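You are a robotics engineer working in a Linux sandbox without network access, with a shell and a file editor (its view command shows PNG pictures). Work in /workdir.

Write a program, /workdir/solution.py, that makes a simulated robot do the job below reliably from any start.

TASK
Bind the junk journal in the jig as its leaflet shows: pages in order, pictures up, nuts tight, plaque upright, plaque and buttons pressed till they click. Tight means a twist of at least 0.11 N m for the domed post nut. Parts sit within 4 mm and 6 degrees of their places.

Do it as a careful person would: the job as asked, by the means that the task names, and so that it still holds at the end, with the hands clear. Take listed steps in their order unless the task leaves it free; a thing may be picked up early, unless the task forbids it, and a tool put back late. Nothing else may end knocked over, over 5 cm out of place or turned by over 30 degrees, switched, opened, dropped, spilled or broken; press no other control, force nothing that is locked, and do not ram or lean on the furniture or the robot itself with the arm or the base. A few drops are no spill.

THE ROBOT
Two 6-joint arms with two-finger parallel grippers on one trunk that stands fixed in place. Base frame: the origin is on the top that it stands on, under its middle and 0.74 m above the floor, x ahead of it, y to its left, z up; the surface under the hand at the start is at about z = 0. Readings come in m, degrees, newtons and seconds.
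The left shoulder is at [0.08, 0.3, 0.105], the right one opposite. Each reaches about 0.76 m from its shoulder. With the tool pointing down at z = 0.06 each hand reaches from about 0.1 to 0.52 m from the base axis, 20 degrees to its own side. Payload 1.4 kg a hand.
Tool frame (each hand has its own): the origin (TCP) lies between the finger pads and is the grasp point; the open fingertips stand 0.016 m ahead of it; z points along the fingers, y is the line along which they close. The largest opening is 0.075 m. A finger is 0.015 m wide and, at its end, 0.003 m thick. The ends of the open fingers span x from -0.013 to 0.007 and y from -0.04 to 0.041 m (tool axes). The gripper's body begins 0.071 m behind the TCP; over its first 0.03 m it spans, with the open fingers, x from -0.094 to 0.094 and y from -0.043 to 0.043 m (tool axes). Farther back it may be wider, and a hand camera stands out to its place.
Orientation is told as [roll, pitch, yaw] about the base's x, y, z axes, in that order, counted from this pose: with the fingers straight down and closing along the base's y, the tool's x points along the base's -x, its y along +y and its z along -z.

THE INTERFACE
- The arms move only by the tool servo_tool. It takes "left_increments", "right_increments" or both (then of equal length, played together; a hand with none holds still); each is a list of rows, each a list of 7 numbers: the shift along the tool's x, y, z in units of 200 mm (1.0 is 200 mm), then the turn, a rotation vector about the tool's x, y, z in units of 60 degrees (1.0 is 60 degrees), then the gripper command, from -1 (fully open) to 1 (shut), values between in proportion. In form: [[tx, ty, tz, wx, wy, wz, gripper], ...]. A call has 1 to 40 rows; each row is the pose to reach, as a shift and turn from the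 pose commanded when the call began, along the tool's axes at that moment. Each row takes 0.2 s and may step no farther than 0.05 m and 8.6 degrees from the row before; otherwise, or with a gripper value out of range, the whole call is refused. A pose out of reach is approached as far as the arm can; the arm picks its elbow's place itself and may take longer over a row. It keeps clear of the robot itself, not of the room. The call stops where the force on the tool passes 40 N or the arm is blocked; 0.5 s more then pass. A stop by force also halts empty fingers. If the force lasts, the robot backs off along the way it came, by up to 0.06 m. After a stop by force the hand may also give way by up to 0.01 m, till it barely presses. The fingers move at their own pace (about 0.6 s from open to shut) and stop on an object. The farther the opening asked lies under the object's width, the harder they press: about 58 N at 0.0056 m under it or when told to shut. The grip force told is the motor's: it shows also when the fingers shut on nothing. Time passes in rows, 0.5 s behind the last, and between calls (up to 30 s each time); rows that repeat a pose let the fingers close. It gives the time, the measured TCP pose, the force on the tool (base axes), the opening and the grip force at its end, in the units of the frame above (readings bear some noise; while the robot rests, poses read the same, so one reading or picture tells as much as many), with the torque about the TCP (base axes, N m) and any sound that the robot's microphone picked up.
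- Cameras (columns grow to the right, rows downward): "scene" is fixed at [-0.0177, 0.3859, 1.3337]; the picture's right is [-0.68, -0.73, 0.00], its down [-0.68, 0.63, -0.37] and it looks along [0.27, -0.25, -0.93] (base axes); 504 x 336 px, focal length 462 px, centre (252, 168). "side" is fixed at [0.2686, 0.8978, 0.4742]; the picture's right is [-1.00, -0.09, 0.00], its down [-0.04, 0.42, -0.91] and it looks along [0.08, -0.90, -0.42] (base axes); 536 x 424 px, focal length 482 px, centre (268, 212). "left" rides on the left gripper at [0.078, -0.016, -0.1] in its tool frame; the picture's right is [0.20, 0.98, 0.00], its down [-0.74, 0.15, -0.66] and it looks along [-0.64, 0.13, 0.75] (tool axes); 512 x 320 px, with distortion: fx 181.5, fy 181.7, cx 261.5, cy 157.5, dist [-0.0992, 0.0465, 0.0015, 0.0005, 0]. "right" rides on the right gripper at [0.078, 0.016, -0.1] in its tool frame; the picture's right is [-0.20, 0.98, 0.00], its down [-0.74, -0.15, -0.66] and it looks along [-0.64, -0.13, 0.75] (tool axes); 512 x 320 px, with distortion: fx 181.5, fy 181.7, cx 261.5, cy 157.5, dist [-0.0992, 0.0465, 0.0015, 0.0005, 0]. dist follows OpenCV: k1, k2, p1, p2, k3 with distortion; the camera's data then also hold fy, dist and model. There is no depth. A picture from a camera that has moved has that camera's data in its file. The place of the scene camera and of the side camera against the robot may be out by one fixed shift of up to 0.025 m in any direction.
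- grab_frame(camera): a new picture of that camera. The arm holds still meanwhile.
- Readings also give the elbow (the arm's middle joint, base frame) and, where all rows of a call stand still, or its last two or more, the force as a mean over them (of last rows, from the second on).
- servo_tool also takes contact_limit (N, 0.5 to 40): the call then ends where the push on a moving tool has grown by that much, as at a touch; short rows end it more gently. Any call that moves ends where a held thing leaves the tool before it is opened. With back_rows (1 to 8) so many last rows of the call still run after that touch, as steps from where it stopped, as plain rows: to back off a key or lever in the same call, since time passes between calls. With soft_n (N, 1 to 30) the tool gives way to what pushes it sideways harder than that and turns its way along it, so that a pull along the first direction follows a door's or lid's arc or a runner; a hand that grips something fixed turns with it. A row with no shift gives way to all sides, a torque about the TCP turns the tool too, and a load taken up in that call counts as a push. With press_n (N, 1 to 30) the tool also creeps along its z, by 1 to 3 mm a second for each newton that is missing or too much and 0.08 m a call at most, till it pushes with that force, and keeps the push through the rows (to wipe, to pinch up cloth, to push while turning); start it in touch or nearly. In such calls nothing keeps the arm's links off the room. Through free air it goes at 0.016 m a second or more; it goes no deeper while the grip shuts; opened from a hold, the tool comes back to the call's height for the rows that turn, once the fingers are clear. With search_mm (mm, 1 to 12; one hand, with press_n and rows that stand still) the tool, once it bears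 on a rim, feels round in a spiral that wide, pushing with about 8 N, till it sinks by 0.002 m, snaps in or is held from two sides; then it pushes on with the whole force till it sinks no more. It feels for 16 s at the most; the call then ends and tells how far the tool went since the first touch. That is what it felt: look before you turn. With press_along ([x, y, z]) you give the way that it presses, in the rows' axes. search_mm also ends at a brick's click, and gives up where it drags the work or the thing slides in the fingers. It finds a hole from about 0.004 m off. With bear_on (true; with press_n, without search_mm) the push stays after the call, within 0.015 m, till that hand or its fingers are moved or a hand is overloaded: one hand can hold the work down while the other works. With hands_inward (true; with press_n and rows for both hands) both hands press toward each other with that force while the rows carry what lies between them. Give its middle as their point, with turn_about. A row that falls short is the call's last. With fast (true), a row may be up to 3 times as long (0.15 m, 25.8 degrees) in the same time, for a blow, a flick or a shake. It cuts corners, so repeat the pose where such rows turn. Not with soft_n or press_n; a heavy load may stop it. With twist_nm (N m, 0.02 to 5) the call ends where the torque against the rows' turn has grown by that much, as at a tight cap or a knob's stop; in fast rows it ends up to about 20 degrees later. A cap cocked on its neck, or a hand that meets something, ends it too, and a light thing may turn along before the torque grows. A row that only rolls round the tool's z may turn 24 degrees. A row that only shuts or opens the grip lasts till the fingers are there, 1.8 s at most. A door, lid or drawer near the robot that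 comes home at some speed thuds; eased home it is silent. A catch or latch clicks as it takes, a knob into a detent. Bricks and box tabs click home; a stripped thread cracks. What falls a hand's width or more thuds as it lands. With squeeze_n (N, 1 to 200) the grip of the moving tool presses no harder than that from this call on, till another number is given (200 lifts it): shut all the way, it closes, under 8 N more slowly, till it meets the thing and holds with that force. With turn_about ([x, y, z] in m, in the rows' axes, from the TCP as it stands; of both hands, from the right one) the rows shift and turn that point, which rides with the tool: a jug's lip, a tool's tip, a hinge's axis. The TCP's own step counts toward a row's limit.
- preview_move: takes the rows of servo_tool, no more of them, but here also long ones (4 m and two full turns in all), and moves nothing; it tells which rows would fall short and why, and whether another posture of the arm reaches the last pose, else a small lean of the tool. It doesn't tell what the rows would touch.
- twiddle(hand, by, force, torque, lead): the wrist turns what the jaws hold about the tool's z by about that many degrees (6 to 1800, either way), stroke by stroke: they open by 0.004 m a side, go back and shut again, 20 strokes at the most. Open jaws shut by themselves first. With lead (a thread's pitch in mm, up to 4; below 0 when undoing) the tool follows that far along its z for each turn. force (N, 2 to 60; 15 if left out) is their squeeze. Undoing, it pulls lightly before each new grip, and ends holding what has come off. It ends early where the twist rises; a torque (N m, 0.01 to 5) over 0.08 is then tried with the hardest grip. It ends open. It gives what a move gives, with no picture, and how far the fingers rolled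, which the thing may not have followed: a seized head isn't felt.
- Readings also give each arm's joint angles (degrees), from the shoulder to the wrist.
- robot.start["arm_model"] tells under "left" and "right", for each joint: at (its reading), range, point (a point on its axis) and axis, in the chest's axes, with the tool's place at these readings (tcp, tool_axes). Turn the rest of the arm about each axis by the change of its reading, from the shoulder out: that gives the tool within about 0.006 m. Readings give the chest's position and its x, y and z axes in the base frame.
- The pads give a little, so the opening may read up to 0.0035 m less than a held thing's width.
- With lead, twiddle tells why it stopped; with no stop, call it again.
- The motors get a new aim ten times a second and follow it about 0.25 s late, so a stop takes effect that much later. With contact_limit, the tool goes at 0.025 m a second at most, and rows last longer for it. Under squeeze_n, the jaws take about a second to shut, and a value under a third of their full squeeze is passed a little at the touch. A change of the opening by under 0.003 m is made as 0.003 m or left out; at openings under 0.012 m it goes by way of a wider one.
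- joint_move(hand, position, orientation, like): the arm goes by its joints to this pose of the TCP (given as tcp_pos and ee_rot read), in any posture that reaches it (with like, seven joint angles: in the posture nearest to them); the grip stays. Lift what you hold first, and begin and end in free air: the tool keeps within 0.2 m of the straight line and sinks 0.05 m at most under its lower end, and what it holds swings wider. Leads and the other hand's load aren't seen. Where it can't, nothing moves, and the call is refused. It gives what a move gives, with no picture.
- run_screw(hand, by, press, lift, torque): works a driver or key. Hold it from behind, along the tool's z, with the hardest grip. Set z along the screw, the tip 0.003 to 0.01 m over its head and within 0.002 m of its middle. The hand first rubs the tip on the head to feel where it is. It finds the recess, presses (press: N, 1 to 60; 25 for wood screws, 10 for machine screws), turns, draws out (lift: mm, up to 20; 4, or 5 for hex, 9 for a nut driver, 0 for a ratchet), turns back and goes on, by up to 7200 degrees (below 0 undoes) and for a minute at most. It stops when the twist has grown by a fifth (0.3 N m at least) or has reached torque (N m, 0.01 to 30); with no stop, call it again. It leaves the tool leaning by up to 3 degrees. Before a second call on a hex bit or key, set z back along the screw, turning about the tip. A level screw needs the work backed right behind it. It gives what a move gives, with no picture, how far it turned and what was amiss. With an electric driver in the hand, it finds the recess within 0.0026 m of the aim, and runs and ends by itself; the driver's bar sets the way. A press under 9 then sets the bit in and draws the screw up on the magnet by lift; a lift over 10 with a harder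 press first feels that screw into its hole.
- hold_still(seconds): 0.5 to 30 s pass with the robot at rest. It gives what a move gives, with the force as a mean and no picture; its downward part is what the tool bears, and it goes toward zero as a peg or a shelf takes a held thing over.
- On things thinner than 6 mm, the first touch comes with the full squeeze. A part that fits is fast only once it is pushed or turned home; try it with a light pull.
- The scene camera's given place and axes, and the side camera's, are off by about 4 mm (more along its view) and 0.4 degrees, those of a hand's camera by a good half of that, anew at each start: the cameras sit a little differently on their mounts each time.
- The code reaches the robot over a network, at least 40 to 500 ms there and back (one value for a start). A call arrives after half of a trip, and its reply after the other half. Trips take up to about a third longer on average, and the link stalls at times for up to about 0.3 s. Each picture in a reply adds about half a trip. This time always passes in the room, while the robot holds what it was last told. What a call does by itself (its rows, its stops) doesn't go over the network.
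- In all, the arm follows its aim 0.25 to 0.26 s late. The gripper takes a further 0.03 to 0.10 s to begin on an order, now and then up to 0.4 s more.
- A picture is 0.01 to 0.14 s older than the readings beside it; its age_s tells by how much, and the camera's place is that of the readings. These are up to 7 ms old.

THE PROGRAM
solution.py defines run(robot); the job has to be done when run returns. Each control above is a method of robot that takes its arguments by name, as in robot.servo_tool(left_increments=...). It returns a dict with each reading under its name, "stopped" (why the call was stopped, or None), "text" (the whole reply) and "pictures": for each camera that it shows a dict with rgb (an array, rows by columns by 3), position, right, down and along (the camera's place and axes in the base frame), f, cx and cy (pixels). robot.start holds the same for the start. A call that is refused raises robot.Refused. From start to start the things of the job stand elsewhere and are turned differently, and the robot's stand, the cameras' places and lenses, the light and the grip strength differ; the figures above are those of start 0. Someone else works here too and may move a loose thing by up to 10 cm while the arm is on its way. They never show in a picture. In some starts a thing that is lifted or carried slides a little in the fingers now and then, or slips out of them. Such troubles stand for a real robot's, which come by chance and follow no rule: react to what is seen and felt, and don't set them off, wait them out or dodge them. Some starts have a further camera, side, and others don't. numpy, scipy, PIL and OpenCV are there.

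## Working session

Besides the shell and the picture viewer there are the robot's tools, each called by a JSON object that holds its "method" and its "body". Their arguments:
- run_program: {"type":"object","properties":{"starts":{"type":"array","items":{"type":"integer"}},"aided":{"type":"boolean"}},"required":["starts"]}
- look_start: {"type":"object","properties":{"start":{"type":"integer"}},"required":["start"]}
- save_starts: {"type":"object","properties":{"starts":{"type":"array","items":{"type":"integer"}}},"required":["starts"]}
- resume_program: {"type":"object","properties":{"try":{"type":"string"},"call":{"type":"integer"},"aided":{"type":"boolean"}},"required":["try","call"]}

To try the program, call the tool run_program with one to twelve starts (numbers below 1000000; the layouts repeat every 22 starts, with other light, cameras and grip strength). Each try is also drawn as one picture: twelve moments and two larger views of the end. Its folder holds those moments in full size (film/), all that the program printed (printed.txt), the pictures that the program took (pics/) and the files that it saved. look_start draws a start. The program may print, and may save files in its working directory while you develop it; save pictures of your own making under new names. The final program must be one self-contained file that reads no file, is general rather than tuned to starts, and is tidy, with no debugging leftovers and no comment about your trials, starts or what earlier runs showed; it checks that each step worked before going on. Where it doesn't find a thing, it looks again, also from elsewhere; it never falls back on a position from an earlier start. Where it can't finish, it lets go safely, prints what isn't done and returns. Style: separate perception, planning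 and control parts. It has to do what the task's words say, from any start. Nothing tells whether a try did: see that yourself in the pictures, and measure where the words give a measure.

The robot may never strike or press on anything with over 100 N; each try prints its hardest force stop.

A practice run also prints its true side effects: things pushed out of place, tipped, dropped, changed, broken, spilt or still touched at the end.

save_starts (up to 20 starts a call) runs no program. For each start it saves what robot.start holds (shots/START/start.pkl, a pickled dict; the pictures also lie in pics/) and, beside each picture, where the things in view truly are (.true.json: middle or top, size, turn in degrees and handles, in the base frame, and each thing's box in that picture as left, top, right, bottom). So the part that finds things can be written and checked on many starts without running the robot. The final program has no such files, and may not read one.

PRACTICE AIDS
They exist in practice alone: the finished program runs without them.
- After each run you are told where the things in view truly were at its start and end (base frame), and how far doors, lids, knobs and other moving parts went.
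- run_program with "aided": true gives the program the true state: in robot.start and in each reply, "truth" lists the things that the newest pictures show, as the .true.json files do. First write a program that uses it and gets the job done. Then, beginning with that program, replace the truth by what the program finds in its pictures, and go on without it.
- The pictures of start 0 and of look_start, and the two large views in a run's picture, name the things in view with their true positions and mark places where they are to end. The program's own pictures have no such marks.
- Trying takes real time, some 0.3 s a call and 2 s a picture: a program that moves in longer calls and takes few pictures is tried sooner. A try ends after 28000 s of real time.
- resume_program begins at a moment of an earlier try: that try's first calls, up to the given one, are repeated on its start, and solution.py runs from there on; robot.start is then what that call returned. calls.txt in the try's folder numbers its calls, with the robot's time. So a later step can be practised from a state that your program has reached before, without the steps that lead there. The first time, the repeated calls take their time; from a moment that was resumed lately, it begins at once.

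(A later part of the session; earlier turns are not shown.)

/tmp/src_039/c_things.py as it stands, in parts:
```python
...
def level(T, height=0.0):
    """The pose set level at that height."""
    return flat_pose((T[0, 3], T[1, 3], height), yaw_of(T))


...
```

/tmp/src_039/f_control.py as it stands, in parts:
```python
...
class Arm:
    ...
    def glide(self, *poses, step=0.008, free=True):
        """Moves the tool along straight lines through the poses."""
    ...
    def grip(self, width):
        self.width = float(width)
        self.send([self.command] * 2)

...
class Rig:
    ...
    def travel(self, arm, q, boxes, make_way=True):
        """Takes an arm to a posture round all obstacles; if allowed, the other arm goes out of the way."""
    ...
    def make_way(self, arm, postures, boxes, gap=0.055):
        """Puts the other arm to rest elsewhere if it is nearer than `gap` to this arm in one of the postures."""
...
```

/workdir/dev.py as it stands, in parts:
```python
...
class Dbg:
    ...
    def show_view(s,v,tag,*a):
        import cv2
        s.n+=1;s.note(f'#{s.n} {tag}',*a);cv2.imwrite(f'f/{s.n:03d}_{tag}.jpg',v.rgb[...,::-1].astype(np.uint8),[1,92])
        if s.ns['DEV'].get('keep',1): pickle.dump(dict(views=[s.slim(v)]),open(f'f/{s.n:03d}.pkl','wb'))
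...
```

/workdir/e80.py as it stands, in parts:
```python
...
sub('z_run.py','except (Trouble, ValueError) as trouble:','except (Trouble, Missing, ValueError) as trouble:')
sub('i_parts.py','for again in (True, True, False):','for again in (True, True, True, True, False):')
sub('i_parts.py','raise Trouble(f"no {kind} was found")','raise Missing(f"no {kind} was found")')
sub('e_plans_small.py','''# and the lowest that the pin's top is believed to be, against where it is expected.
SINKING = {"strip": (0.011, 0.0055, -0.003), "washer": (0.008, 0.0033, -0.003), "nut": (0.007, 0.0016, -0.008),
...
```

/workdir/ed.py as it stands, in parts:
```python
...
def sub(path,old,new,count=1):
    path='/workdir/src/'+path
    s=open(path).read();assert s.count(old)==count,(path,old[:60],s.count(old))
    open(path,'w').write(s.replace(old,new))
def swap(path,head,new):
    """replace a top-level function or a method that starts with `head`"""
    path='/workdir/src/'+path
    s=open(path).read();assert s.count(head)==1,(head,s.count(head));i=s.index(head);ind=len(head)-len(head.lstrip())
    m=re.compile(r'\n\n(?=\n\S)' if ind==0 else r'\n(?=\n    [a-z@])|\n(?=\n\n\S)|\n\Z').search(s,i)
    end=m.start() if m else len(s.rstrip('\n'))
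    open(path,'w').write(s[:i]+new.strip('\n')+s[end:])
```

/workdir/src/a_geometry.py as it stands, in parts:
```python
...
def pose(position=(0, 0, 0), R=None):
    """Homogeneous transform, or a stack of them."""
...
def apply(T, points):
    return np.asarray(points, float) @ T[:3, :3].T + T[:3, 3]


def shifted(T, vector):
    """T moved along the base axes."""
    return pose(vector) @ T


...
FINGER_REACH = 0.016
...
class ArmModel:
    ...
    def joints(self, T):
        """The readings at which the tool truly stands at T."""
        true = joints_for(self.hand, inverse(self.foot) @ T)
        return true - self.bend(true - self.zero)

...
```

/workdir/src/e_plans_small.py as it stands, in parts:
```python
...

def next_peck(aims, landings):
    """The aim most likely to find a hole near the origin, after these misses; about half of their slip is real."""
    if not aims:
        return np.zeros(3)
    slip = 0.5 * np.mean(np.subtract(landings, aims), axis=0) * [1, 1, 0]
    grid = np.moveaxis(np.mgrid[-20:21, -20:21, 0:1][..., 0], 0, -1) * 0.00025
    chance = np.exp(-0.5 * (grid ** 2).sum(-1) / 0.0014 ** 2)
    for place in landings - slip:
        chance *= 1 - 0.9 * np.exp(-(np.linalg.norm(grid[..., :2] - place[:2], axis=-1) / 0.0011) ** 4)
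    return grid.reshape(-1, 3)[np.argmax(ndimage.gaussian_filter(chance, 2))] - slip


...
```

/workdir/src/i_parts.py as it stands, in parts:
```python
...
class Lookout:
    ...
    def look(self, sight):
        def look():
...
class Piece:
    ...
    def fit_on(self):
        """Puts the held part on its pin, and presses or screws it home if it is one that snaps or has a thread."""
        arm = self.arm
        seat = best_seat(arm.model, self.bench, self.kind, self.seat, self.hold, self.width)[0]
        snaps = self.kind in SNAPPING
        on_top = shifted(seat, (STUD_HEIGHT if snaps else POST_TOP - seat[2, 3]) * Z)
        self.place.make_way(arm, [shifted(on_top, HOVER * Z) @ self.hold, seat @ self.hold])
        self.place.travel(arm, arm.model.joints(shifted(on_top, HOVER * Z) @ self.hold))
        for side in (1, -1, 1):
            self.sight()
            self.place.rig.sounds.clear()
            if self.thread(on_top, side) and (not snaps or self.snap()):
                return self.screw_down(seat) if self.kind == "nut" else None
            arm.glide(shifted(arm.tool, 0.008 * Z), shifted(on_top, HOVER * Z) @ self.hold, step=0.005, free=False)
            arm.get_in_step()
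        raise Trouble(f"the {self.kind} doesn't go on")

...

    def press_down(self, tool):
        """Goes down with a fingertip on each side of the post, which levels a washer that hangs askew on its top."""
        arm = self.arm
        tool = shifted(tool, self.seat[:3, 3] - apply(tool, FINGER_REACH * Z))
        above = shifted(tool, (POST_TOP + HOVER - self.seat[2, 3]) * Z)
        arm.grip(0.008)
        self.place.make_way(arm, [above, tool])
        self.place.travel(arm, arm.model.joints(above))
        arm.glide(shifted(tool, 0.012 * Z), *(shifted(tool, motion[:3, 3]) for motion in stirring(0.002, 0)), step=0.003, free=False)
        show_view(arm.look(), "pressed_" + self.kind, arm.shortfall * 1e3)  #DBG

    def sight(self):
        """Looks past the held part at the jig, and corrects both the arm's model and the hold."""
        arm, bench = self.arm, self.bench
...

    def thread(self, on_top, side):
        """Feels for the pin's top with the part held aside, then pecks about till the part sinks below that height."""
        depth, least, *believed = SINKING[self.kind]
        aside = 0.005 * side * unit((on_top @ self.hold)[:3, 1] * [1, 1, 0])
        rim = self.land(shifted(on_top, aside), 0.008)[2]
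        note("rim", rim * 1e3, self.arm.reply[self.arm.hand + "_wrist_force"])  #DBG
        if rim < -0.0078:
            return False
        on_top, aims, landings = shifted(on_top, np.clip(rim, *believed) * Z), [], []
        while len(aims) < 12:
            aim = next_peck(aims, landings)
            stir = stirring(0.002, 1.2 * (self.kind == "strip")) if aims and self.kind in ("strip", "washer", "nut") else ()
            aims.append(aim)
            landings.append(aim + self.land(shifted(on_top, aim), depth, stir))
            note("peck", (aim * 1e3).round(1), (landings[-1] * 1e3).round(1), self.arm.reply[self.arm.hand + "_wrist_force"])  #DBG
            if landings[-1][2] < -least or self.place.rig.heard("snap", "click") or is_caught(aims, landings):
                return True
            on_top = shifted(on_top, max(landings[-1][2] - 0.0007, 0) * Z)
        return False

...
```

View /workdir/v/a.png

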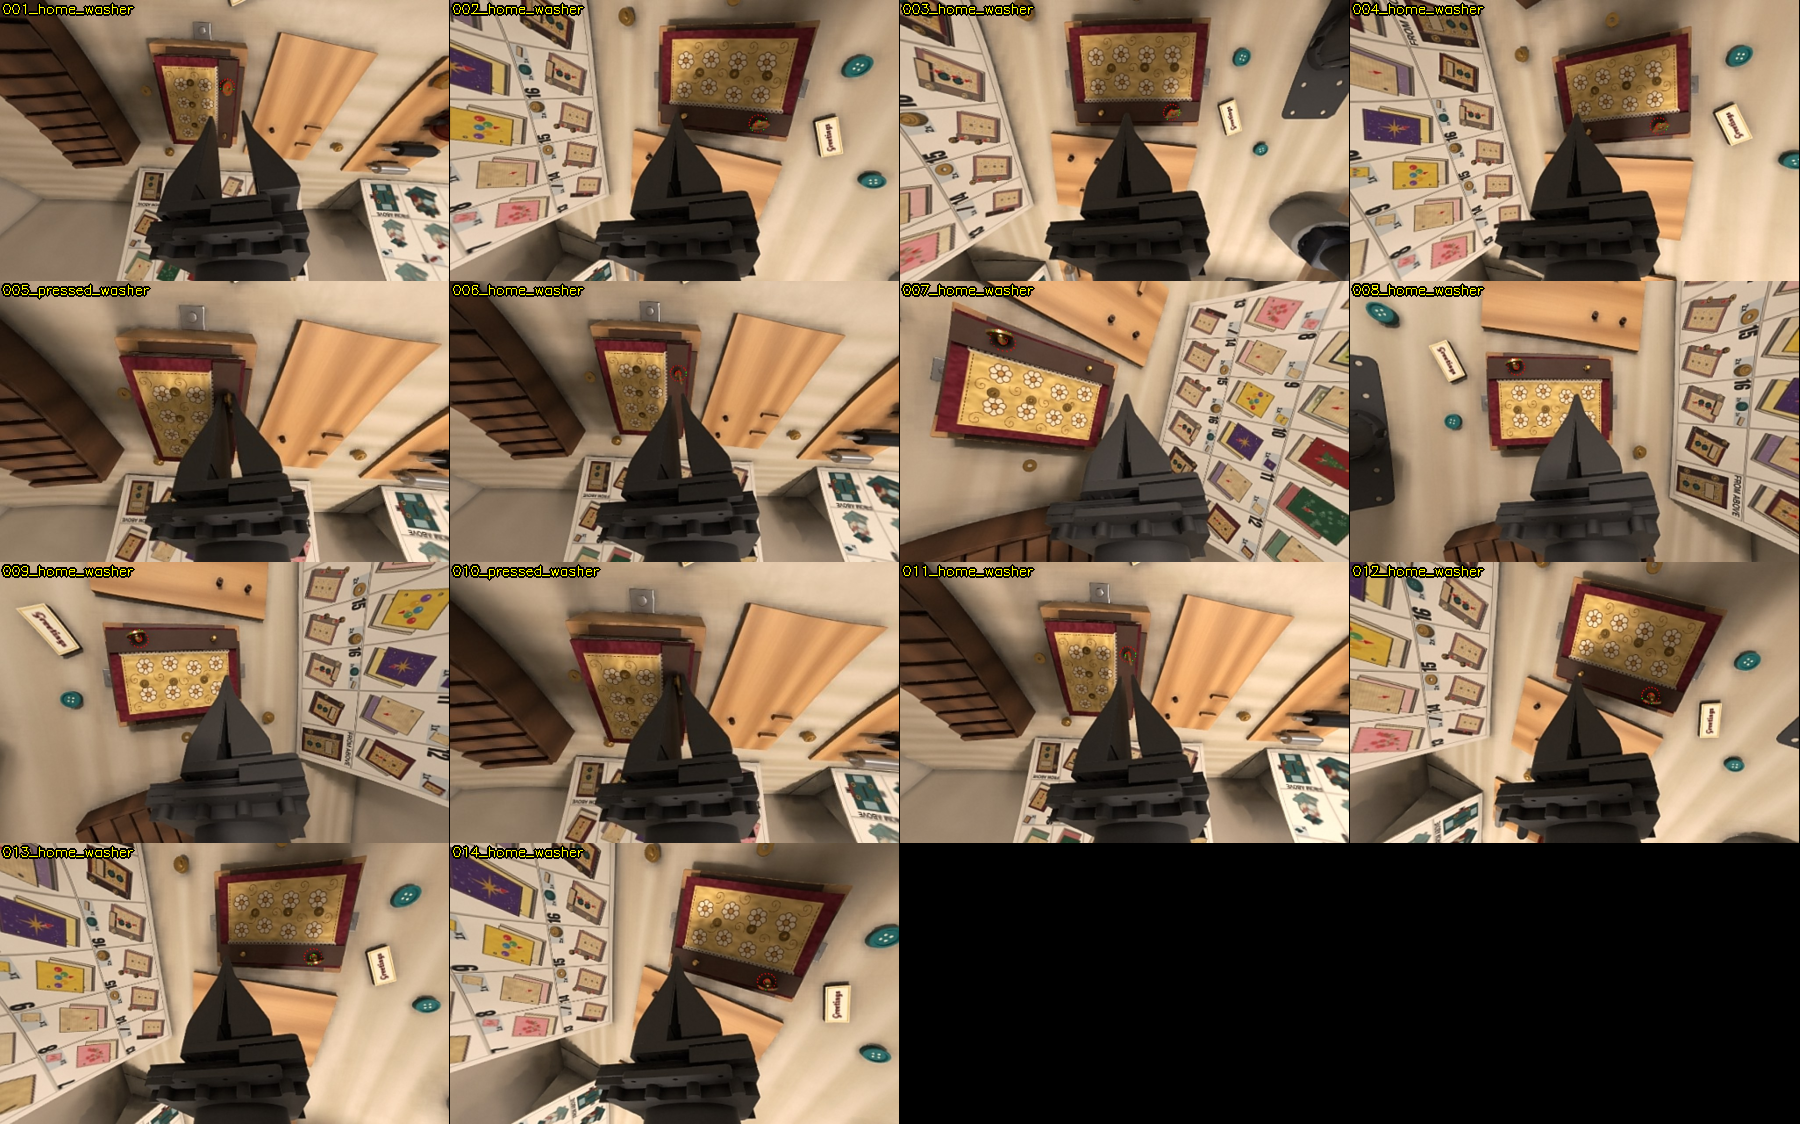

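```bash
cd /workdir && cat > e81.py <<'E'
from ed import *
swap('i_parts.py','    def press_down(self, tool):','''
    def press_down(self, tool):
        """Taps on the post's top and on either side of it with shut fingers, to level a washer that hangs askew there."""
        arm = self.arm
        tool = shifted(tool, level(self.seat, POST_TOP - 0.002)[:3, 3] - apply(tool, FINGER_REACH * Z))
        arm.grip(0.0)
        self.place.make_way(arm, [shifted(tool, HOVER * Z), tool])
        self.place.travel(arm, arm.model.joints(shifted(tool, HOVER * Z)))
        for aside in (0, 0.0045, -0.0045):
            tap = tool @ pose(aside * Y)
            arm.glide(shifted(tap, 0.012 * Z), tap, tap, shifted(tap, 0.012 * Z), step=0.003, free=False)
            show_view(arm.look(), "pressed_" + self.kind, arm.shortfall * 1e3)  #DBG
''')
E
python e81.py; grep -n "^def level" -A6 src/a_geometry.py
```

```text
(no output)
```

{"method": "resume_program", "body": {"try": "039_start95", "call": 754}}

```text
start 95: the program ran to its end; ended at 2070 s after 78 calls; force stops 0; side effects: none; picture: runs/041_start95/film.png
truly, at the start (base frame, m): blue card page middle [0.343, -0.487, 0.098], turned -80.0 degrees; ledger page middle [0.192, -0.514, 0.074], turned -80.0 degrees; red card page middle [0.419, -0.474, 0.11], turned -80.0 degrees; green card page middle [0.293, -0.496, 0.09], turned -80.0 degrees; ledger page middle [0.218, -0.509, 0.078], turned -80.0 degrees; pink card page middle [0.393, -0.478, 0.106], turned -80.0 degrees; ledger page middle [0.243, -0.505, 0.082], turned -80.0 degrees; yellow card page middle [0.318, -0.492, 0.094], turned -80.0 degrees; purple card page middle [0.368, -0.483, 0.102], turned -80.0 degrees; ledger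 page middle [0.268, -0.5, 0.086], turned -80.0 degrees; front cover middle [0.443, -0.47, 0.117], turned -80.0 degrees; spine strip middle [0.397, -0.051, 0.018], turned -96.0 degrees; brass washer middle [0.429, -0.135, 0.018], turned 84.0 degrees; brass washer middle [0.384, -0.13, 0.018], turned 84.0 degrees; domed post nut middle [0.464, -0.345, 0.009], turned -11.0 degrees; snap button middle [0.177, -0.286, 0.004], turned -16.0 degrees
truly, at the end (base frame, m): blue card page middle [0.319, -0.258, 0.045], turned -90.0 degrees; ledger page middle [0.319, -0.257, 0.045], turned -90.0 degrees; red card page middle [0.32, -0.257, 0.046], turned -90.0 degrees; green card page middle [0.32, -0.257, 0.047], turned -90.0 degrees; ledger page middle [0.32, -0.257, 0.048], turned -90.0 degrees; pink card page middle [0.319, -0.257, 0.049], turned -90.0 degrees; ledger page middle [0.32, -0.257, 0.05], turned -90.0 degrees; purple card page middle [0.319, -0.257, 0.052], turned -90.0 degrees; front cover middle [0.319, -0.259, 0.057], turned -90.0 degrees; spine strip middle [0.319, -0.222, 0.06], turned -90.0 degrees; brass washer middle [0.359, -0.222, 0.063], turned -97.0 degrees; brass washer middle [0.28, -0.223, 0.063], turned 128.0 degrees; domed post nut middle [0.464, -0.345, 0.009], turned -11.0 degrees; snap button middle [0.177, -0.286, 0.004], turned -16.0 degrees; domed post nut middle [0.425, 0.033, 0.009], turned -118.0 degrees; snap button middle [0.114, -0.15, 0.004], turned -69.0 degrees
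calls 748 t 2069.7 cpu 20
```

```bash
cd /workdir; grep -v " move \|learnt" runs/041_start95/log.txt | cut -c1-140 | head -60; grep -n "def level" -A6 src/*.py
```

```text
[676 1873s c0] #1 home_washer match 0.11/32 d [0.1 0.  0. ] [0. 0. 0.]
[679 1880s c1] #2 home_washer match 0.12/34 d [ 0.1 -0.1 -0. ] [0. 0. 0.]
[681 1882s c1] #3 home_washer match 0.08/34 d [-0.1 -0.   0. ] [0. 0. 0.]
[683 1885s c2] #4 home_washer match 0.07/33 d [-0. -0.  0.] [0. 0. 0.]
[687 1896s c2] #5 pressed_washer [ 0.0957  0.7611 -0.0936]
[689 1899s c2] #6 pressed_washer [ 0.3648 -0.2092  0.1815]
[691 1903s c2] #7 pressed_washer [ 0.7205 -0.0944  0.5837]
[693 1906s c2] #8 home_washer match 0.34/32 d [-0.  -0.2 -0. ] [0. 0. 0.]
[695 1912s c3] #9 tray match 0.52/136 d [33.  -1.4  2.4] [ 0.  0. -0.]
[697 1916s c6] #10 survey 950
[699 1921s c7] #11 survey 398
[701 1925s c8] #12 survey 182
[703 1930s c9] #13 survey 122
[705 1935s c10] #14 survey 50
[707 1940s c12] #15 survey 35
[707 1940s c12] hints [('strip', 5.0, [0.077, 0.21]), ('brass', 5.0, [0.109, 0.126]), ('brass', 5.0, [0.064, 0.131]), ('brass', 1.4, [-0.002
[709 1945s c13] #16 lying_washer match 0.11/41 d [-1. -0.  0.] [0. 0. 0.] 0 [ 428.6 -139.3   17. ]
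[711 1948s c14] #17 lying_washer match 0.09/39 d [-1.8  1.3 -0. ] [0. 0. 0.] 0 [ 383.2 -133.2   17. ]
[713 1953s c15] #18 lying_washer match 0.39/31 d [-1.6  1.8 -0. ] [0. 0. 0.] 0 [424.4  30.9  -0. ]
[715 1961s c16] #19 lying_washer match 0.28/34 d [-1.   2.3  0. ] [0. 0. 0.] 0 [ 464.1 -351.1    0. ]
[717 1967s c18] #20 lying_washer match 0.53/36 d [ 0.5 -0.8  0. ] [0. 0. 0.] 0 [ 320.  -370.7    0. ]
[718 1972s c19] grasp washer right True tip [0.   0.   0.72] tool z [ 0.  0. -1.]
[720 1977s c19] #21 ready_washer match 0.58/36 d [-0.1 -0.1 -0. ] [0. 0. 0.]
[723 1982s c19] touch gap 0.720 rise 2.219 short [-0.5512 -0.1648 -5.7167]
[725 1983s c19] #22 at_washer [0.6666 0.409  0.8815]
[726 1985s c19] gripped 0.016 52.000
[730 1997s c19] #23 jig match 0.47/353 d [-2.2  0.6  0.5] [-0.5  0.2  0.3]
[730 1997s c20] #24 held_washer match 0.41/30 d [ 0.3 -1.4  0.1] [ 0. -0.  0.] tilt 0.412 mid 0.298 -0.012
[731 2001s c20] rim 1.119 [2.6, 0.7, 8.0]
[732 2004s c20] peck [0. 0. 0.] [2.1 0.6 0.7] [4.0, 2.2, 9.7]
[733 2009s c20] peck [-1.5 -0.5  0. ] [-0.7 -0.5  0.6] [-2.8, -0.8, 3.4]
[734 2014s c20] peck [-1.   0.4  0. ] [0.4 0.4 0.6] [-3.1, 0.7, 4.2]
[735 2019s c20] peck [-0.2 -1.1  0. ] [ 0.7 -0.8  0.7] [-1.8, -0.3, 4.3]
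[736 2024s c20] peck [-0.7  1.6  0. ] [1.4 1.3 0.7] [-2.5, 0.6, 3.6]
[737 2029s c20] peck [ 0.5 -1.3  0. ] [ 2.1 -1.3  0.5] [-2.0, 0.3, 4.5]
[738 2034s c20] peck [-2.   1.2  0. ] [0.  1.3 0.5] [-4.1, -0.5, 3.4]
[739 2039s c20] peck [-1.3 -2.   0. ] [-0.3 -1.4  0.5] [-1.2, -0.2, 4.9]
[740 2044s c20] peck [-2.7  0.7  0. ] [-1.5  0.8  0.5] [-2.3, 0.0, 3.3]
[741 2049s c20] peck [ 1.5 -0.3  0. ] [2.7 0.9 0.5] [-2.0, -0.2, 4.0]
[742 2054s c20] peck [-0.7  2.4  0. ] [1.  0.9 0.4] [-3.0, -0.2, 2.8]
[743 2059s c20] peck [-0.5 -2.5  0. ] [-0.1 -2.8 -8. ] [-1.2, 0.0, -0.1]
[746 2063s c20] #25 home_washer match 0.39/32 d [-0.1  0.1 -0. ] [0. 0. 0.]
src/c_things.py:108:def level(T, height=0.0):
src/c_things.py-109-    """The pose set level at that height."""
src/c_things.py-110-    return flat_pose((T[0, 3], T[1, 3], height), yaw_of(T))
src/c_things.py-111-
src/c_things.py-112-
src/c_things.py-113-def locate_jig(view, bench, shift=0.003, degrees=0.7, around=()):
src/c_things.py-114-    """Fits the jig, given the doubt about the camera's pose."""
```

```bash
cd /workdir && cat > e82.py <<'E'
from ed import *
sub('e_plans_small.py','''def next_peck(aims, landings):
    """The aim most likely to find a hole near the origin, after these misses; about half of their slip is real."""''',
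'''def next_peck(aims, landings, spread):
    """The aim most likely to find a hole about `spread` from the origin, after these misses; half of their slip is real."""''')
sub('e_plans_small.py','/ 0.0014 ** 2)','/ spread ** 2)')
sub('i_parts.py','for side in (1, -1, 1):','for side, pecks in ((1, 12), (-1, 16), (1, 20)):')
sub('i_parts.py','self.thread(on_top, side)','self.thread(on_top, side, pecks)')
sub('i_parts.py','def thread(self, on_top, side):','def thread(self, on_top, side, pecks):')
sub('i_parts.py','while len(aims) < 12:','while len(aims) < pecks:')
sub('i_parts.py','next_peck(aims, landings)\n','next_peck(aims, landings, 0.0014 * pecks / 12)\n')
E
python e82.py; cat build.py; for f in src/*.py; do awk -v f=$f 'length>128 && !/#DBG/ {print f":"NR": "$0}' $f; done
```

```text
"""concatenates src/*.py without the #DBG lines into solution.py"""
import glob,re,sys
parts=[]
for f in sorted(glob.glob('/workdir/src/*.py')):
    parts.append(''.join(l for l in open(f) if not l.rstrip().endswith('#DBG')).strip('\n'))
s='\n\n\n'.join(parts)+'\n'
compile(s,'solution.py','exec')
assert not re.search(r'\b(note|show|show_view)\(|DEV|DBG',s),re.findall(r'.*(?:\b(?:note|show|show_view)\(|DEV|DBG).*',s)
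open(sys.argv[1] if len(sys.argv)>1 else '/workdir/solution.py','w').write(s);print(len(s.splitlines()),'lines')
src/c_things.py:42:     shape = [sheet_solid(name)] + [Round(hole + side * face, 0.0057, 2e-5, UNKNOWN) for hole in sheet_holes(name) for side in (-1, 1)]
src/c_things.py:130:         area, yaws = [(middle - 0.11, middle + 0.11) for middle in bench.rack[:2, 3]], yaw_of(bench.rack) + np.arange(-30, 31, 5)
src/c_things_small.py:111:         self.hints.append(Hint(LOOKS[part.kind], 5.0, level(pose(part_middle(part), part.T[:3, :3]), part.T[2, 3] + 0.008), 9.0))
src/c_things_small.py:116:         self.hints = [hint for hint in self.hints if view_quality(view, self, hint.T[:3, 3] + round_about).min() < 0.7 * hint.quality]
src/c_things_small.py:149:     centre, surround = (cv2.GaussianBlur(measure * weight, (0, 0), s / step) / (cv2.GaussianBlur(weight, (0, 0), s / step) + 0.02)
src/c_things_small.py:189:     match, face = max(((word_match(view, face @ flat_pose((0, 0, 0), yaw)), face @ flat_pose((0, 0, 0), yaw)) for yaw in (0, 180)),
src/c_things_small.py:342:     loose = freedoms((slip + 0.0005, 0.0015, slip / 2), (0.5, 1200 * slip, 0 if part.kind in ("nut", "washer", "button") else 0.7),
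src/e_plans.py:199:     poses = bench.rack @ (pose(spots[:, None], attitudes[attitudes[:, 2, 2] < -0.6]) @ pose(-FINGER_REACH * Z)).reshape(-1, 4, 4)
src/e_plans.py:233:     space = Space(model, slim(hand_balls(model.hand, SHEET_OPENING)), obstacles(bench, jig_top=stack_top(bench.laid)) + post_boxes(bench))
src/e_plans_small.py:91:     return np.vstack([apply(solid.T, points) for solid in part_shape(kind) for points in solid.outline(np.array([9, 9, -9]), 0.001)[0]])
src/e_plans_small.py:217:             choices += zip(workable(model, bench, part_middle(part), part.T[None], grasps, tight)[0] + merits - 1.5 * tight, grasps)
src/e_plans_small.py:246:             behind = ((tips[..., :3] - ends[:, None]) @ along + tips[..., 3]).max(1) - ((outline - middle) @ along).min() + 0.004
src/e_plans_small.py:288:             outlook = np.max([(workable(models[taker], bench, spot, rests, [grasps[k] for k in top]) + np.array(merits)[top]).max(1)
src/e_plans_small.py:292:                 drop = max(0.001 - Box(pose(-Z), (9, 9, 1)).gap(placed(places[0] @ hold, fine_hand_balls(hand, grasp.width))), 0)
src/e_plans_small.py:295:                     merits = workable(models[hand], bench, spot, places, [grasp])[:, 0] + outlook + worth - 100 * drop - abs(tip) / 30
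src/e_plans_small.py:336:     return [*(flat_pose(radius * turn(Z, angle) @ Y, twist * np.sin(np.radians(2 * angle))) for angle in range(0, 360, 45)), pose()]
src/f_control.py:192:             balls = np.vstack([self.rig.arms[other(self.hand)].balls(), placed(self.tool, fine_hand_balls(self.hand, self.opening))])
src/h_sheets.py:267:         fit = Fit([self.watch.look()], sheet_shape(self.name), flat, freedoms((0.001, 0.001, 0.001), (0.5, 0.5, 0.7))).search(500)
src/i_parts.py:182:             fit = likelier(refit_part(view, bench, part, 0.0025, 0.0003, 0, 2), refit_part(view, bench, part, 0.007, 0.0003, 0, 4, 900))
src/i_parts.py:286:         held = likelier(*(locate_in_hand(view, bench, Part(self.kind, tool @ inverse(self.hold)), tool, slip) for slip in (0.0015, 0.005)))
src/i_parts.py:351:                     arm.follow(way(np.arange(angle(), min(angle() + 48 if tight else 360, angles[0]) + 1, STROKE_STEP)), free=False)
```

```bash
cd /workdir && cat src/c_things.py src/h_sheets.py | grep -v "#DBG"
```

```text
# =============================================================================
# Perception: the things of the job
# =============================================================================

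TABLE, WOOD, DARK_WOOD, BRASS = (185, 175, 158), (185, 130, 80), (80, 55, 45), (150, 110, 45)
LEDGER, CARD, MAROON, GOLD = (190, 175, 130), (215, 205, 190), (60, 22, 28), (200, 160, 80)
GOOD_MATCH = 0.3

JIG_SIZE = np.array([0.1628, 0.1226, 0.04])
COVER_SIZE = np.array([0.142, 0.102, 0.004])
PAGE_SIZE = np.array([0.136, 0.096, 0.001])
LINING, POST_TOP, POST_DIAMETER = 0.044, 0.071, 0.0045
POSTS = np.array([[-0.04, 0.038, 0.0], [0.04, 0.038, 0.0]])
STUDS = np.array([[0.028, -0.01, 0.0], [-0.008, -0.01, 0.0], [-0.04, -0.01, 0.0]])

SHEETS = {"ledger": LEDGER, "green": (30, 95, 55), "yellow": (200, 170, 45), "blue": (50, 70, 110),
          "purple": (75, 40, 125), "pink": (205, 140, 160), "red": (135, 25, 30), "cover": (75, 24, 34)}
LEAFLET_ORDER = ["blue", "ledger", "red", "green", "ledger", "pink", "ledger", "yellow", "purple", "ledger", "cover"]
SLOTS = ["ledger"] * 4 + ["green", "yellow", "blue", "purple", "pink", "red", "cover"]
SLOT_PITCH, SLOT_RISE, LEAN = 0.0254, 0.004, 6.0
RACK_SIZE = np.array([0.286, 0.116, 0.045])


def sheet_size(name):
    return COVER_SIZE if name == "cover" else PAGE_SIZE


def sheet_holes(name):
    return POSTS if name == "cover" else POSTS - 0.002 * Y


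def sheet_solid(name, T=np.eye(4), shade=1.0):
    """A page or the front cover: x runs to its top, y to its holes, z out of its picture."""
    kind, back = (Block, SHEETS[name]) if name == "cover" else (Card, LEDGER if name == "ledger" else CARD)
    return kind(T[:3, 3], sheet_size(name), shade * np.array(back), tuple(shade * c for c in SHEETS[name]), T[:3, :3])


def sheet_shape(name):
    """A sheet with its holes and the border that is printed on it."""
    size = sheet_size(name)
    face = size[2] / 2 * Z
    shape = [sheet_solid(name)] + [Round(hole + side * face, 0.0057, 2e-5, UNKNOWN) for hole in sheet_holes(name) for side in (-1, 1)]
    if name in ("green", "blue", "purple", "red"):
        shape.append(Frame(face, (size - 0.0054) * [1, 1, 0], UNKNOWN))
    if name == "blue":
        shape.append(Block(face, (*(size[:2] - 0.0125), 1e-5), CARD))
    return shape


def sheet_corners(name):
    return np.array(list(itertools.product((-1, 0, 1), (-1, 1), (0,)))) * sheet_size(name) / 2


def stack_top(laid):
    return LINING + sum(sheet_size(name)[2] for name in laid)


def jig_shape(laid=()):
    """The jig with the back cover, its posts, and the sheets that lie on it."""
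    fences = [((0, 0.0554), (0.12, 0.0086)), ((0, -0.0554), (0.12, 0.0086)),
              ((0.0754, 0), (0.0086, 0.08)), ((-0.0754, 0), (0.0086, 0.08))]
    top = stack_top(laid)
    shape = [Block((0, 0, JIG_SIZE[2] / 2), JIG_SIZE, WOOD), Block((0, 0, LINING - 0.002), COVER_SIZE, MAROON, LEDGER)]
    shape += [Block((*at, 0.042), (*size, 0.004), DARK_WOOD) for at, size in fences]
    shape += [post_solid(post, top) for post in POSTS]
    if laid:
        name, size = laid[-1], (*sheet_size(laid[-1])[:2], top - LINING)
        middle = (0, (POSTS - sheet_holes(name))[0, 1], (top + LINING) / 2)
        shape.append(Block(middle, size, LEDGER, SHEETS[name], edges=name == "cover"))
    if "cover" in laid:
        shape += [Block((0, -0.0111, top), (0.121, 0.0652, 1e-4), GOLD), Block((0, 0.0239, top), (0.123, 0.0048, 2e-4), CARD)]
        shape += [stud_solid(stud, top) for stud in STUDS]
    return shape


def post_solid(post, top):
    return Round(post + (POST_TOP + top) / 2 * Z, POST_DIAMETER, POST_TOP - top, BRASS)


def stud_solid(stud, top):
    return Round(stud + (top + 0.0004) * Z, 0.0093, 0.0005, (85, 62, 25))


def slot_pose(slot, lean=LEAN):
    """Where a sheet stands in the rack's frame."""
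    foot = pose(((slot - 5) * SLOT_PITCH, 0, 0.006 + slot * SLOT_RISE), turn(Y, lean - 90))
    return foot @ pose(X * sheet_size(SLOTS[slot])[0] / 2)


def upright_in(slot):
    """Where a sheet stands free of both walls of its slot."""
    return pose(0.001 * X) @ slot_pose(slot, 0.0)


def rack_shape(leans):
    """The rack with the sheets that are left in it; `leans` maps their slots to their lean."""
    wedge = Wedge((0, 0, RACK_SIZE[2] / 2), RACK_SIZE, SLOT_RISE / SLOT_PITCH, (85, 52, 38))
    return [wedge] + [sheet_solid(SLOTS[slot], slot_pose(slot, lean), 0.7) for slot, lean in leans.items()]


def find_on_table(view, shape, area, yaws, pixels):
    """The best fit of a shape that stands somewhere in the area, or None."""
    loose = freedoms((0.008, 0.008, 0.003), (0, 0, 3))
    fits = [Fit([view], shape, T, loose, behind=TABLE).search(300) for T in scan(view, shape, area, yaws, TABLE, pixels)]
    return max(fits, key=lambda fit: fit.support.sum(), default=None)


def level(T, height=0.0):
    """The pose set level at that height."""
    return flat_pose((T[0, 3], T[1, 3], height), yaw_of(T))


def locate_jig(view, bench, shift=0.003, degrees=0.7, around=()):
    """Fits the jig, given the doubt about the camera's pose."""
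    loose = camera_freedoms(view, bench.jig, shift, degrees)
    fit = Fit([view], jig_shape(bench.laid), bench.jig, loose, [*bench.solids()[1:], *around], TABLE)
    return fit.search(3000 if shift > 0.005 else 700)


def locate_rack(view, bench, shift=0.002):
    """Fits the rack, given the doubt about its place."""
    loose = np.vstack([freedoms((shift, shift, 0), (0, 0, 250 * shift)), camera_freedoms(view, bench.rack, 0.002, 0.5)])
    return Fit([view], rack_shape(bench.leans), bench.rack, loose, bench.solids()[:1], TABLE).search(1000)


def search_rack(view, bench):
    """The best fit of the rack at or round its last place, and how its sheets lean in that fit."""
    found = [(locate_rack(view, bench, 0.008), bench.leans)]
    if found[0][0].match < GOOD_MATCH + 0.1:
        area, yaws = [(middle - 0.11, middle + 0.11) for middle in bench.rack[:2, 3]], yaw_of(bench.rack) + np.arange(-30, 31, 5)
        for lean in (LEAN, -LEAN):
            leans = dict.fromkeys(bench.leans, lean)
            found.append((find_on_table(view, rack_shape(leans), area, yaws, 10), leans))
    return max((each for each in found if each[0]), key=lambda each: each[0].support.sum())


def locate_in_rack(view, bench, rack, slot):
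    """Fits one sheet, which may lean either way in its slot, given the rack's pose as this view shows it."""
    name, rest = SLOTS[slot], {k: lean for k, lean in bench.leans.items() if k != slot}
    loose = freedoms((0.0005, 0.0015, 0.001), (0, 4, 0), pivot=-X * sheet_size(name)[0] / 2)
    return Fit([view], [sheet_solid(name, shade=0.7)], rack @ slot_pose(slot, bench.leans[slot]), loose,
               [(rack, rack_shape(rest))]).search(500)


def locate_held(view, name, guess, pinch, slip, doubt):
    """Fits a sheet held at `pinch` (its own frame), which may have slid by `slip`; the hand's place is in `doubt`."""
    loose = freedoms((slip, slip, doubt), (400 * doubt, 400 * doubt, 700 * slip), pivot=pinch)
    return Fit([view], sheet_shape(name), guess, loose).search(1500 if slip > 0.002 else 600)
# =============================================================================
# The job: pages and cover
# =============================================================================


class Watch:
    """A hand that stands still over the jig, its camera's pose fixed by the jig itself."""

    def __init__(self, place, arm):
        view = arm.look()
        fit = locate_jig(view, place.bench)
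        if fit.match > GOOD_MATCH - 0.08:
            place.learn(arm, view, fit)
        self.arm, self.drift = arm, view.T @ inverse(arm.tool @ arm.model.mount)

    def look(self):
        view = self.arm.look()
        view.T = self.drift @ view.T
        return view


class Sheet:
    """Brings one sheet from the rack onto the posts."""

    def __init__(self, place, name):
        self.place, self.bench, self.arms, self.name = place, place.bench, place.arms, name
        self.slot = min(slot for slot in self.bench.leans if SLOTS[slot] == name)
        self.hold = self.wanted = self.tilt = self.layer = self.watch = self.push = None
        self.picks, self.lays = [], 0

    @property
    def holder(self):
        return self.arms[self.hold.hand]

    def taken(self, hold):
        self.hold = hold
        self.holder.load = sheet_balls(self.name, inverse(hold.T))

    def let_go(self, width):
        self.holder.grip(width)
        self.holder.load, self.hold = NO_BALLS, None

    def bind(self):
        persist(self.pick, self.leave_in_rack, 5)
        persist(self.lay, self.lift_clear, 5)
        persist(self.push_down, lambda: self.place.back_off(self.layer), 3)
        self.bench.laid.append(self.name)

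    def leave_in_rack(self):
        """After a pick that failed: lets the sheet be, and looks anew where the rack is."""
        if self.slot in self.bench.leans:
            if self.hold:
                self.let_go(SHEET_OPENING)
            for arm in (self.arms[hold.hand] for hold in self.picks[-1:]):
                arm.grip(SHEET_OPENING)
                self.place.back_off(arm)
                self.place.travel(arm, PARKED, open_rack=True)
            self.place.find_rack()

    def lift_clear(self):
        """After a pass or a lay that failed: parts the hands, and lifts the sheet off the posts."""
        if self.hold is None:
            return
        holder, free = self.holder, self.arms[other(self.hold.hand)]
        free.grip(0.02)
        self.place.back_off(free)
        holder.check_load()
        if holder.tool[2, 3] < POST_TOP + 0.025:
            holder.glide(shifted(holder.tool, 0.025 * Z), free=False)

    def pick(self):
        bench = self.bench
        if self.hold:
            return
        (hold, way_out), (self.wanted, self.tilt) = plan_sheet(self.place.rig.models, bench, self.slot, self.picks)
        self.picks.append(hold)
        arm = self.arms[hold.hand]
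        ready = backed(bench.sheet_in(self.slot) @ hold.T)
        arm.grip(SHEET_OPENING)
        self.place.make_way(arm, [ready, *(bench.rack @ upright_in(self.slot) @ T @ hold.T for T in (pose(), way_out))])
        self.place.travel(arm, arm.model.joints(ready), open_rack=True)
        rack, sheet = self.seen_in_rack(arm.look()) or self.look_from_aside(arm, hold)
        arm.glide(backed(sheet @ hold.T, 0.03))
        arm.glide(sheet @ hold.T, step=0.005)
        arm.grip(0)
        if not arm.holding or arm.opening > sheet_size(self.name)[2] + 0.002:
            raise Trouble(f"the fingers missed the {self.name} sheet")
        self.taken(Hold(arm.hand, clamped(inverse(sheet) @ arm.tool)))
        upright = rack @ upright_in(self.slot)
        self.draw_out(upright)
        del bench.leans[self.slot]
        arm.glide(upright @ way_out @ self.hold.T, step=0.012)

    def seen_in_rack(self, view):
        """The poses of the rack and of the sheet in it, or None if the picture doesn't show both well."""
        rack = locate_rack(view, self.bench)
        sheet = locate_in_rack(view, self.bench, rack.T, self.slot)
        if min(rack.match, sheet.match + 0.05) < GOOD_MATCH:
            return None
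        self.bench.rack = level(rack.T)
        return rack.T, sheet.T

    def look_from_aside(self, arm, hold):
        """The same from a better place to look; the hand then comes back to the sheet, ready for that hold."""
        seen = self.seen_in_rack(self.place.look_from(arm, slot_sights(self.bench, self.slot), open_rack=True))
        if seen is None:
            raise Trouble(f"the {self.name} sheet isn't where it was")
        self.place.travel(arm, arm.model.joints(backed(seen[1] @ hold.T)), open_rack=True)
        return seen

    def draw_out(self, upright):
        """Lifts the sheet from its slot; one that sticks is pulled harder while the free hand holds the rack down."""
        arm, helper = self.holder, self.arms[other(self.hold.hand)]
        arm.glide(upright @ pose(0.002 * X) @ self.hold.T, step=0.004, free=False)
        if self.pull(upright, 0.012, 0.0008, 3):
            return
        arm.glide(shifted(arm.tool, -0.002 * Z), free=False)
        space = self.place.rig.space(helper, obstacles(self.bench, open_rack=True))
        above, on = plan_hold_down(space, self.bench, self.slot)
        helper.grip(0.0)
        self.place.travel(helper, helper.model.joints(above), make_way=False, open_rack=True)
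        helper.glide(on, step=0.005, free=False)
        helper.push(helper.goal, apply(on, FINGER_REACH * Z), 15)
        try:
            if not self.pull(upright, 0.028, 0.004, 9):
                raise Trouble(f"the {self.name} sheet sticks in its slot")
        except Trouble:
            arm.glide(shifted(arm.tool, -0.002 * Z), free=False)
            raise
        finally:
            helper.glide(on, above, free=False)
            self.place.travel(helper, PARKED, make_way=False, open_rack=True)

    def pull(self, upright, lead, more, tries):
        """Pulls the sheet up with the command `lead` ahead; where it stalls, it is rocked and pulled by `more`."""
        arm, foot = self.holder, pose(-sheet_size(self.name)[0] / 2 * X)
        stalls, before = 0, -1.0
        while stalls <= tries:
            risen = (inverse(upright @ foot) @ arm.tool @ inverse(self.hold.T) @ foot)[0, 3]
            if risen > SLOT_LIFT - 0.004:
                return True
            stalls, before = stalls + (risen < before + 0.003), max(risen, before)
            lifted, sway = upright @ pose((risen + lead + more * stalls) * X) @ foot, min(1.5 * stalls, 5)
            rocking = [lifted @ pose(R=turn(Z, angle)) @ inverse(foot) for angle in ((sway, -sway, 0) if sway else (0,))]
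            arm.glide(*(sheet @ self.hold.T for sheet in rocking), step=0.004, free=False)
        return False

    def locate(self, view, slip, doubt):
        """Finds the held sheet in a picture, also if it has slid in the fingers."""
        guess, pinch = self.holder.tool @ inverse(clamped(self.hold.T)), self.hold.T[:3, 3]
        fit = locate_held(view, self.name, guess, pinch, slip, doubt)
        if fit.match < GOOD_MATCH + 0.1:
            fit = max(fit, locate_held(view, self.name, guess, pinch, 0.01, doubt), key=lambda fit: fit.match)
        if fit.match < GOOD_MATCH - 0.05:
            raise Trouble(f"the {self.name} sheet isn't seen in the {self.hold.hand} hand")
        return fit.T

    def pass_on(self, holds):
        giver, taker = self.holder, self.arms[other(self.hold.hand)]
        near = {hand: arm.q for hand, arm in self.arms.items()}
        sheet, hold = plan_pass(self.place.rig.models, self.bench, self.name, self.hold, holds, near)
        self.place.travel(giver, giver.model.joints(sheet @ self.hold.T))
        taker.grip(0.02)
        sheet = giver.tool @ inverse(self.hold.T)
        ready = taker.model.joints(backed(sheet @ hold.T))
        eye = unit((taker.model.tool(ready) @ taker.model.mount - sheet)[:3, 3])
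        points = apply(sheet, [0 * Z, *sheet_corners(self.name)])
        sights = [Sight(points, eye + 1.5 * side * sheet[:3, 2], 25, (0.15, 0.22)) for side in (-1, 1)]
        sheet = self.locate(self.place.look_from(taker, sights, ready), 0.004, 0.002)
        self.taken(Hold(giver.hand, clamped(inverse(sheet) @ giver.tool)))
        self.place.travel(taker, taker.model.joints(backed(sheet @ hold.T)), make_way=False)
        taker.glide(sheet @ hold.T, step=0.006)
        taker.grip(0)
        if not taker.holding:
            raise Trouble(f"the {taker.hand} hand missed the {self.name} sheet")
        self.let_go(0.02)
        self.taken(Hold(taker.hand, clamped(inverse(sheet) @ taker.tool)))
        giver.withdraw(0.045)

    def over(self, height, tilt, aside=(0, 0)):
        """The tool's pose that has the holes on the posts' lines at that height."""
        return shifted(over_posts(self.bench, self.name, height, tilt), (*aside, 0)) @ self.hold.T

    def suits(self):
        """Whether the sheet is held about as the lay needs it."""
        shift, degrees = apart(self.hold.T, self.wanted.T)
        return self.hold.hand == self.wanted.hand and shift < 0.009 and degrees < 8

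    def lay(self):
        if self.hold is None:
            return
        self.lays += 1
        for passes in range(5):
            if self.suits() and (passes or self.lays % 2):
                break
            self.pass_on(next_holds(self.name, self.hold, self.wanted))
        self.layer, tilt = self.holder, self.tilt
        self.push = plan_push(self.layer.model, self.bench, self.over(POST_TOP + 0.005, tilt))
        self.watch = self.take_up_watch(tilt, self.push)
        self.thread(self.watch, tilt)
        self.let_go(0.01 + sheet_size(self.name)[2])
        self.layer.withdraw(0.032)
        self.layer.glide(shifted(self.layer.tool, 0.025 * Z))

    def take_up_watch(self, tilt, push):
        """Puts the free hand's camera over the posts, and then the sheet under it."""
        place, bench, layer, watcher = self.place, self.bench, self.holder, self.arms[other(self.hold.hand)]
        high, hover = POST_TOP + 0.03, POST_TOP + 0.005
        postures = layer.model.joints(np.array([self.over(high, tilt), self.over(hover, tilt), push[0]]))
        if not joint_room(postures).min() > 0:
            raise Trouble(f"the {self.name} sheet can't be brought over the posts in this hold")
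        place.travel(layer, waiting_posture(Space(layer.model, layer.carried, obstacles(bench)), bench, postures[0]))
        there = np.vstack([layer.balls()]
                          + [np.vstack(arm_balls(layer.model, q, hand_balls(layer.hand, 0.02))) for q in postures])
        points = apply(over_posts(bench, self.name, hover, tilt), [0.013 * Y, *POSTS, *POSTS, *sheet_corners(self.name)])
        sight = Sight(np.vstack([points, jig_points(bench)]), Z + 0.15 * Y, 12, (0.14, 0.22))
        space = Space(watcher.model, hand_balls(watcher.hand, 0), obstacles(bench, jig_top=high + 0.005), there)
        watcher.grip(0.0)
        place.travel(watcher, best_viewpoint(space, watcher.q, [sight]))
        watch = Watch(place, watcher)
        place.travel(layer, postures[0], make_way=False, jig_top=stack_top(bench.laid))
        return watch

    def holes(self, watch, slip=0.0015):
        """Where the held sheet's holes are, from the posts' feet."""
        sheet = self.locate(watch.look(), slip, 0.0012)
        self.taken(Hold(self.hold.hand, inverse(sheet) @ self.holder.tool))
        holes = apply(inverse(self.bench.jig) @ sheet, sheet_holes(self.name) - sheet_size(self.name)[2] / 2 * Z) - POSTS
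        return holes

    def thread(self, watch, tilt):
        """Lowers the sheet onto the posts, and stirs it round on their tips till both are through."""
        layer, hover, low = self.holder, POST_TOP + 0.004 + stagger(tilt), release_height(self.bench, tilt)
        self.holes(watch, 0.004)
        for _ in range(4):
            for _ in range(5):
                layer.glide(self.over(hover + 0.008, tilt), step=0.005)
                layer.glide(self.over(hover, tilt), step=0.002)
                if np.linalg.norm(self.holes(watch)[:, :2], axis=1).max() < 0.0011:
                    break
            for radius in (0, 0.0012, 0.002, 0.003):
                circle = [radius * turn(Z, angle)[:2, 1] for angle in range(0, 405, 45) if radius]
                layer.glide(*(self.over(low, tilt, aside) for aside in (*circle, (0, 0))), step=0.0015, free=False)
                holes = self.holes(watch)
                if holes[:, 2].max() < POST_TOP - 0.0025 and np.linalg.norm(holes[:, :2], axis=1).max() < 0.002:
                    return
        raise Trouble(f"the {self.name} sheet doesn't go onto the posts")

    def push_down(self):
        """Pushes the sheet down the posts with shut fingers, and checks by touch and by sight that it lies there."""
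        arm, (above, down) = self.layer, self.push
        arm.grip(0.0)
        self.place.travel(arm, arm.model.joints(above), make_way=False, jig_top=POST_TOP)
        arm.glide(down, step=0.005, free=False)
        short = -arm.shortfall[2]
        arm.glide(above)
        flat = over_posts(self.bench, self.name, stack_top(self.bench.laid), (0, 0))
        fit = Fit([self.watch.look()], sheet_shape(self.name), flat, freedoms((0.001, 0.001, 0.001), (0.5, 0.5, 0.7))).search(500)
        if short > 0.009 or fit.match < 0.1:
            raise Trouble(f"the {self.name} sheet doesn't lie flat on the stack")
```

```bash
cd /workdir && sed -n '192,240p' src/e_plans.py | grep -v "#DBG"; sed -n 1,34p src/a_geometry.py
```

```text
def plan_hold_down(space, bench, slot):
    """Poses over and on the rack's top for shut fingers that hold it down near a slot."""
    spots = np.array([(x, y, RACK_SIZE[2] + x * SLOT_RISE / SLOT_PITCH)
                      for x in (np.arange(len(SLOTS) - 1) - 4.5) * SLOT_PITCH for y in (-0.04, -0.02, 0, 0.02, 0.04)])
    attitudes = Rotation.random(2500, random_state=0).as_matrix()
    poses = bench.rack @ (pose(spots[:, None], attitudes[attitudes[:, 2, 2] < -0.6]) @ pose(-FINGER_REACH * Z)).reshape(-1, 4, 4)
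    away = np.linalg.norm((poses[:, :3, 3] - bench.sheet_in(slot)[:3, 3])[:, :2], axis=1)
    poses, away = poses[away < 0.1], away[away < 0.1]
    space.carried = slim(hand_balls(space.model.hand, 0))
    merits = ease(space, np.stack([backed(poses), backed(poses, 0.012)], 1))
    if merits.max() < 0.4:
        raise Trouble("there is no room to hold the rack down")
    folded = np.nan_to_num(np.maximum(space.model.joints(poses)[:, 2] - 135, 0))
    on = poses[np.argmax(2 * merits - 4 * away - poses[:, 2, 2] - folded / 40)]
    return backed(on), shifted(on, -0.003 * Z)


def over_posts(bench, name, height, tilt):
    """Pose of a sheet with its holes on the posts' lines and its underside there at that height, in the mean."""
    R = turn(Y, tilt[1]) @ turn(X, tilt[0])
    return bench.jig @ pose(POSTS.mean(0) + height * Z, R) @ pose(sheet_size(name)[2] / 2 * Z - sheet_holes(name).mean(0))


def stagger(tilt):
    """How far each hole of a tilted sheet lies above or below their mean."""
    return abs(np.sin(np.radians(tilt[1]))) * POSTS[1, 0]


def release_height(bench, tilt):
    return max(POST_TOP - 0.007, stack_top(bench.laid) + 0.012) - stagger(tilt)


def lay_options(model, bench, name):
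    """Ways to bring a sheet onto the posts: merit, hold, and the sheet's tilt about x and y."""
    x, y = sheet_size(name)[:2] / 2 - 0.004
    ways = [((along - 0.004 * side + 0.008 * np.sin(np.radians(angle - 90)), y), angle, side)
            for along in (0, 0.012) for angle in range(50, 146, 5) for side in (-1, 1)]
    ways += [((0.059, y), angle, 1) for angle in range(90, 126, 5)]
    holds = np.array([edge_hold(*way) for way in ways])
    space = Space(model, slim(hand_balls(model.hand, SHEET_OPENING)), obstacles(bench, jig_top=stack_top(bench.laid)) + post_boxes(bench))
    options = []
    for pitch in (0.0, 2.5, 5.0):
        spare = release_height(bench, (0, pitch)) - x * np.sin(np.radians(pitch)) - stack_top(bench.laid) - 0.001
        tilt = (min(10.0, np.degrees(spare / (y + 0.042))), pitch)
        low, high = (over_posts(bench, name, z, tilt) @ holds for z in (release_height(bench, tilt), POST_TOP + 0.03))
        merits = ease(space, np.stack([high, low, backed(low, 0.03)], 1), 0.008)
        merits -= pitch / 25 + 7 * np.abs(holds[:, 0, 3]) + 0.1 * np.abs(holds[:, 0, 2])
"""Binds the junk journal in its jig.

The pages and the cover go from the rack onto the two posts in the leaflet's order, pictures up. Then come the
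strip, two washers and two nuts, which are turned tight, and last the plaque and two buttons, which are pressed
till they click.

The parts of this file:
    Geometry, The arms   poses, kinematics, and a model of each arm's errors that is learnt by looking at the jig
    Perception           finds things by fitting their shapes to the edges in a picture
    Planning             collision model, paths, places to look from, and holds
    Control              moves the arms
    The job              the steps in their order, each checked by sight, touch or sound and repeated if need be

Lengths are in metres and angles in degrees. Poses are 4 x 4 matrices in the base frame unless said otherwise.
"""

import itertools
from collections import Counter
from contextlib import suppress
from typing import NamedTuple

import cv2
import numpy as np
from scipy import ndimage
from scipy.optimize import least_squares, linprog
from scipy.spatial.transform import Rotation

# =============================================================================
# Geometry
# =============================================================================

X, Y, Z = np.eye(3)
HANDS = ("left", "right")
```

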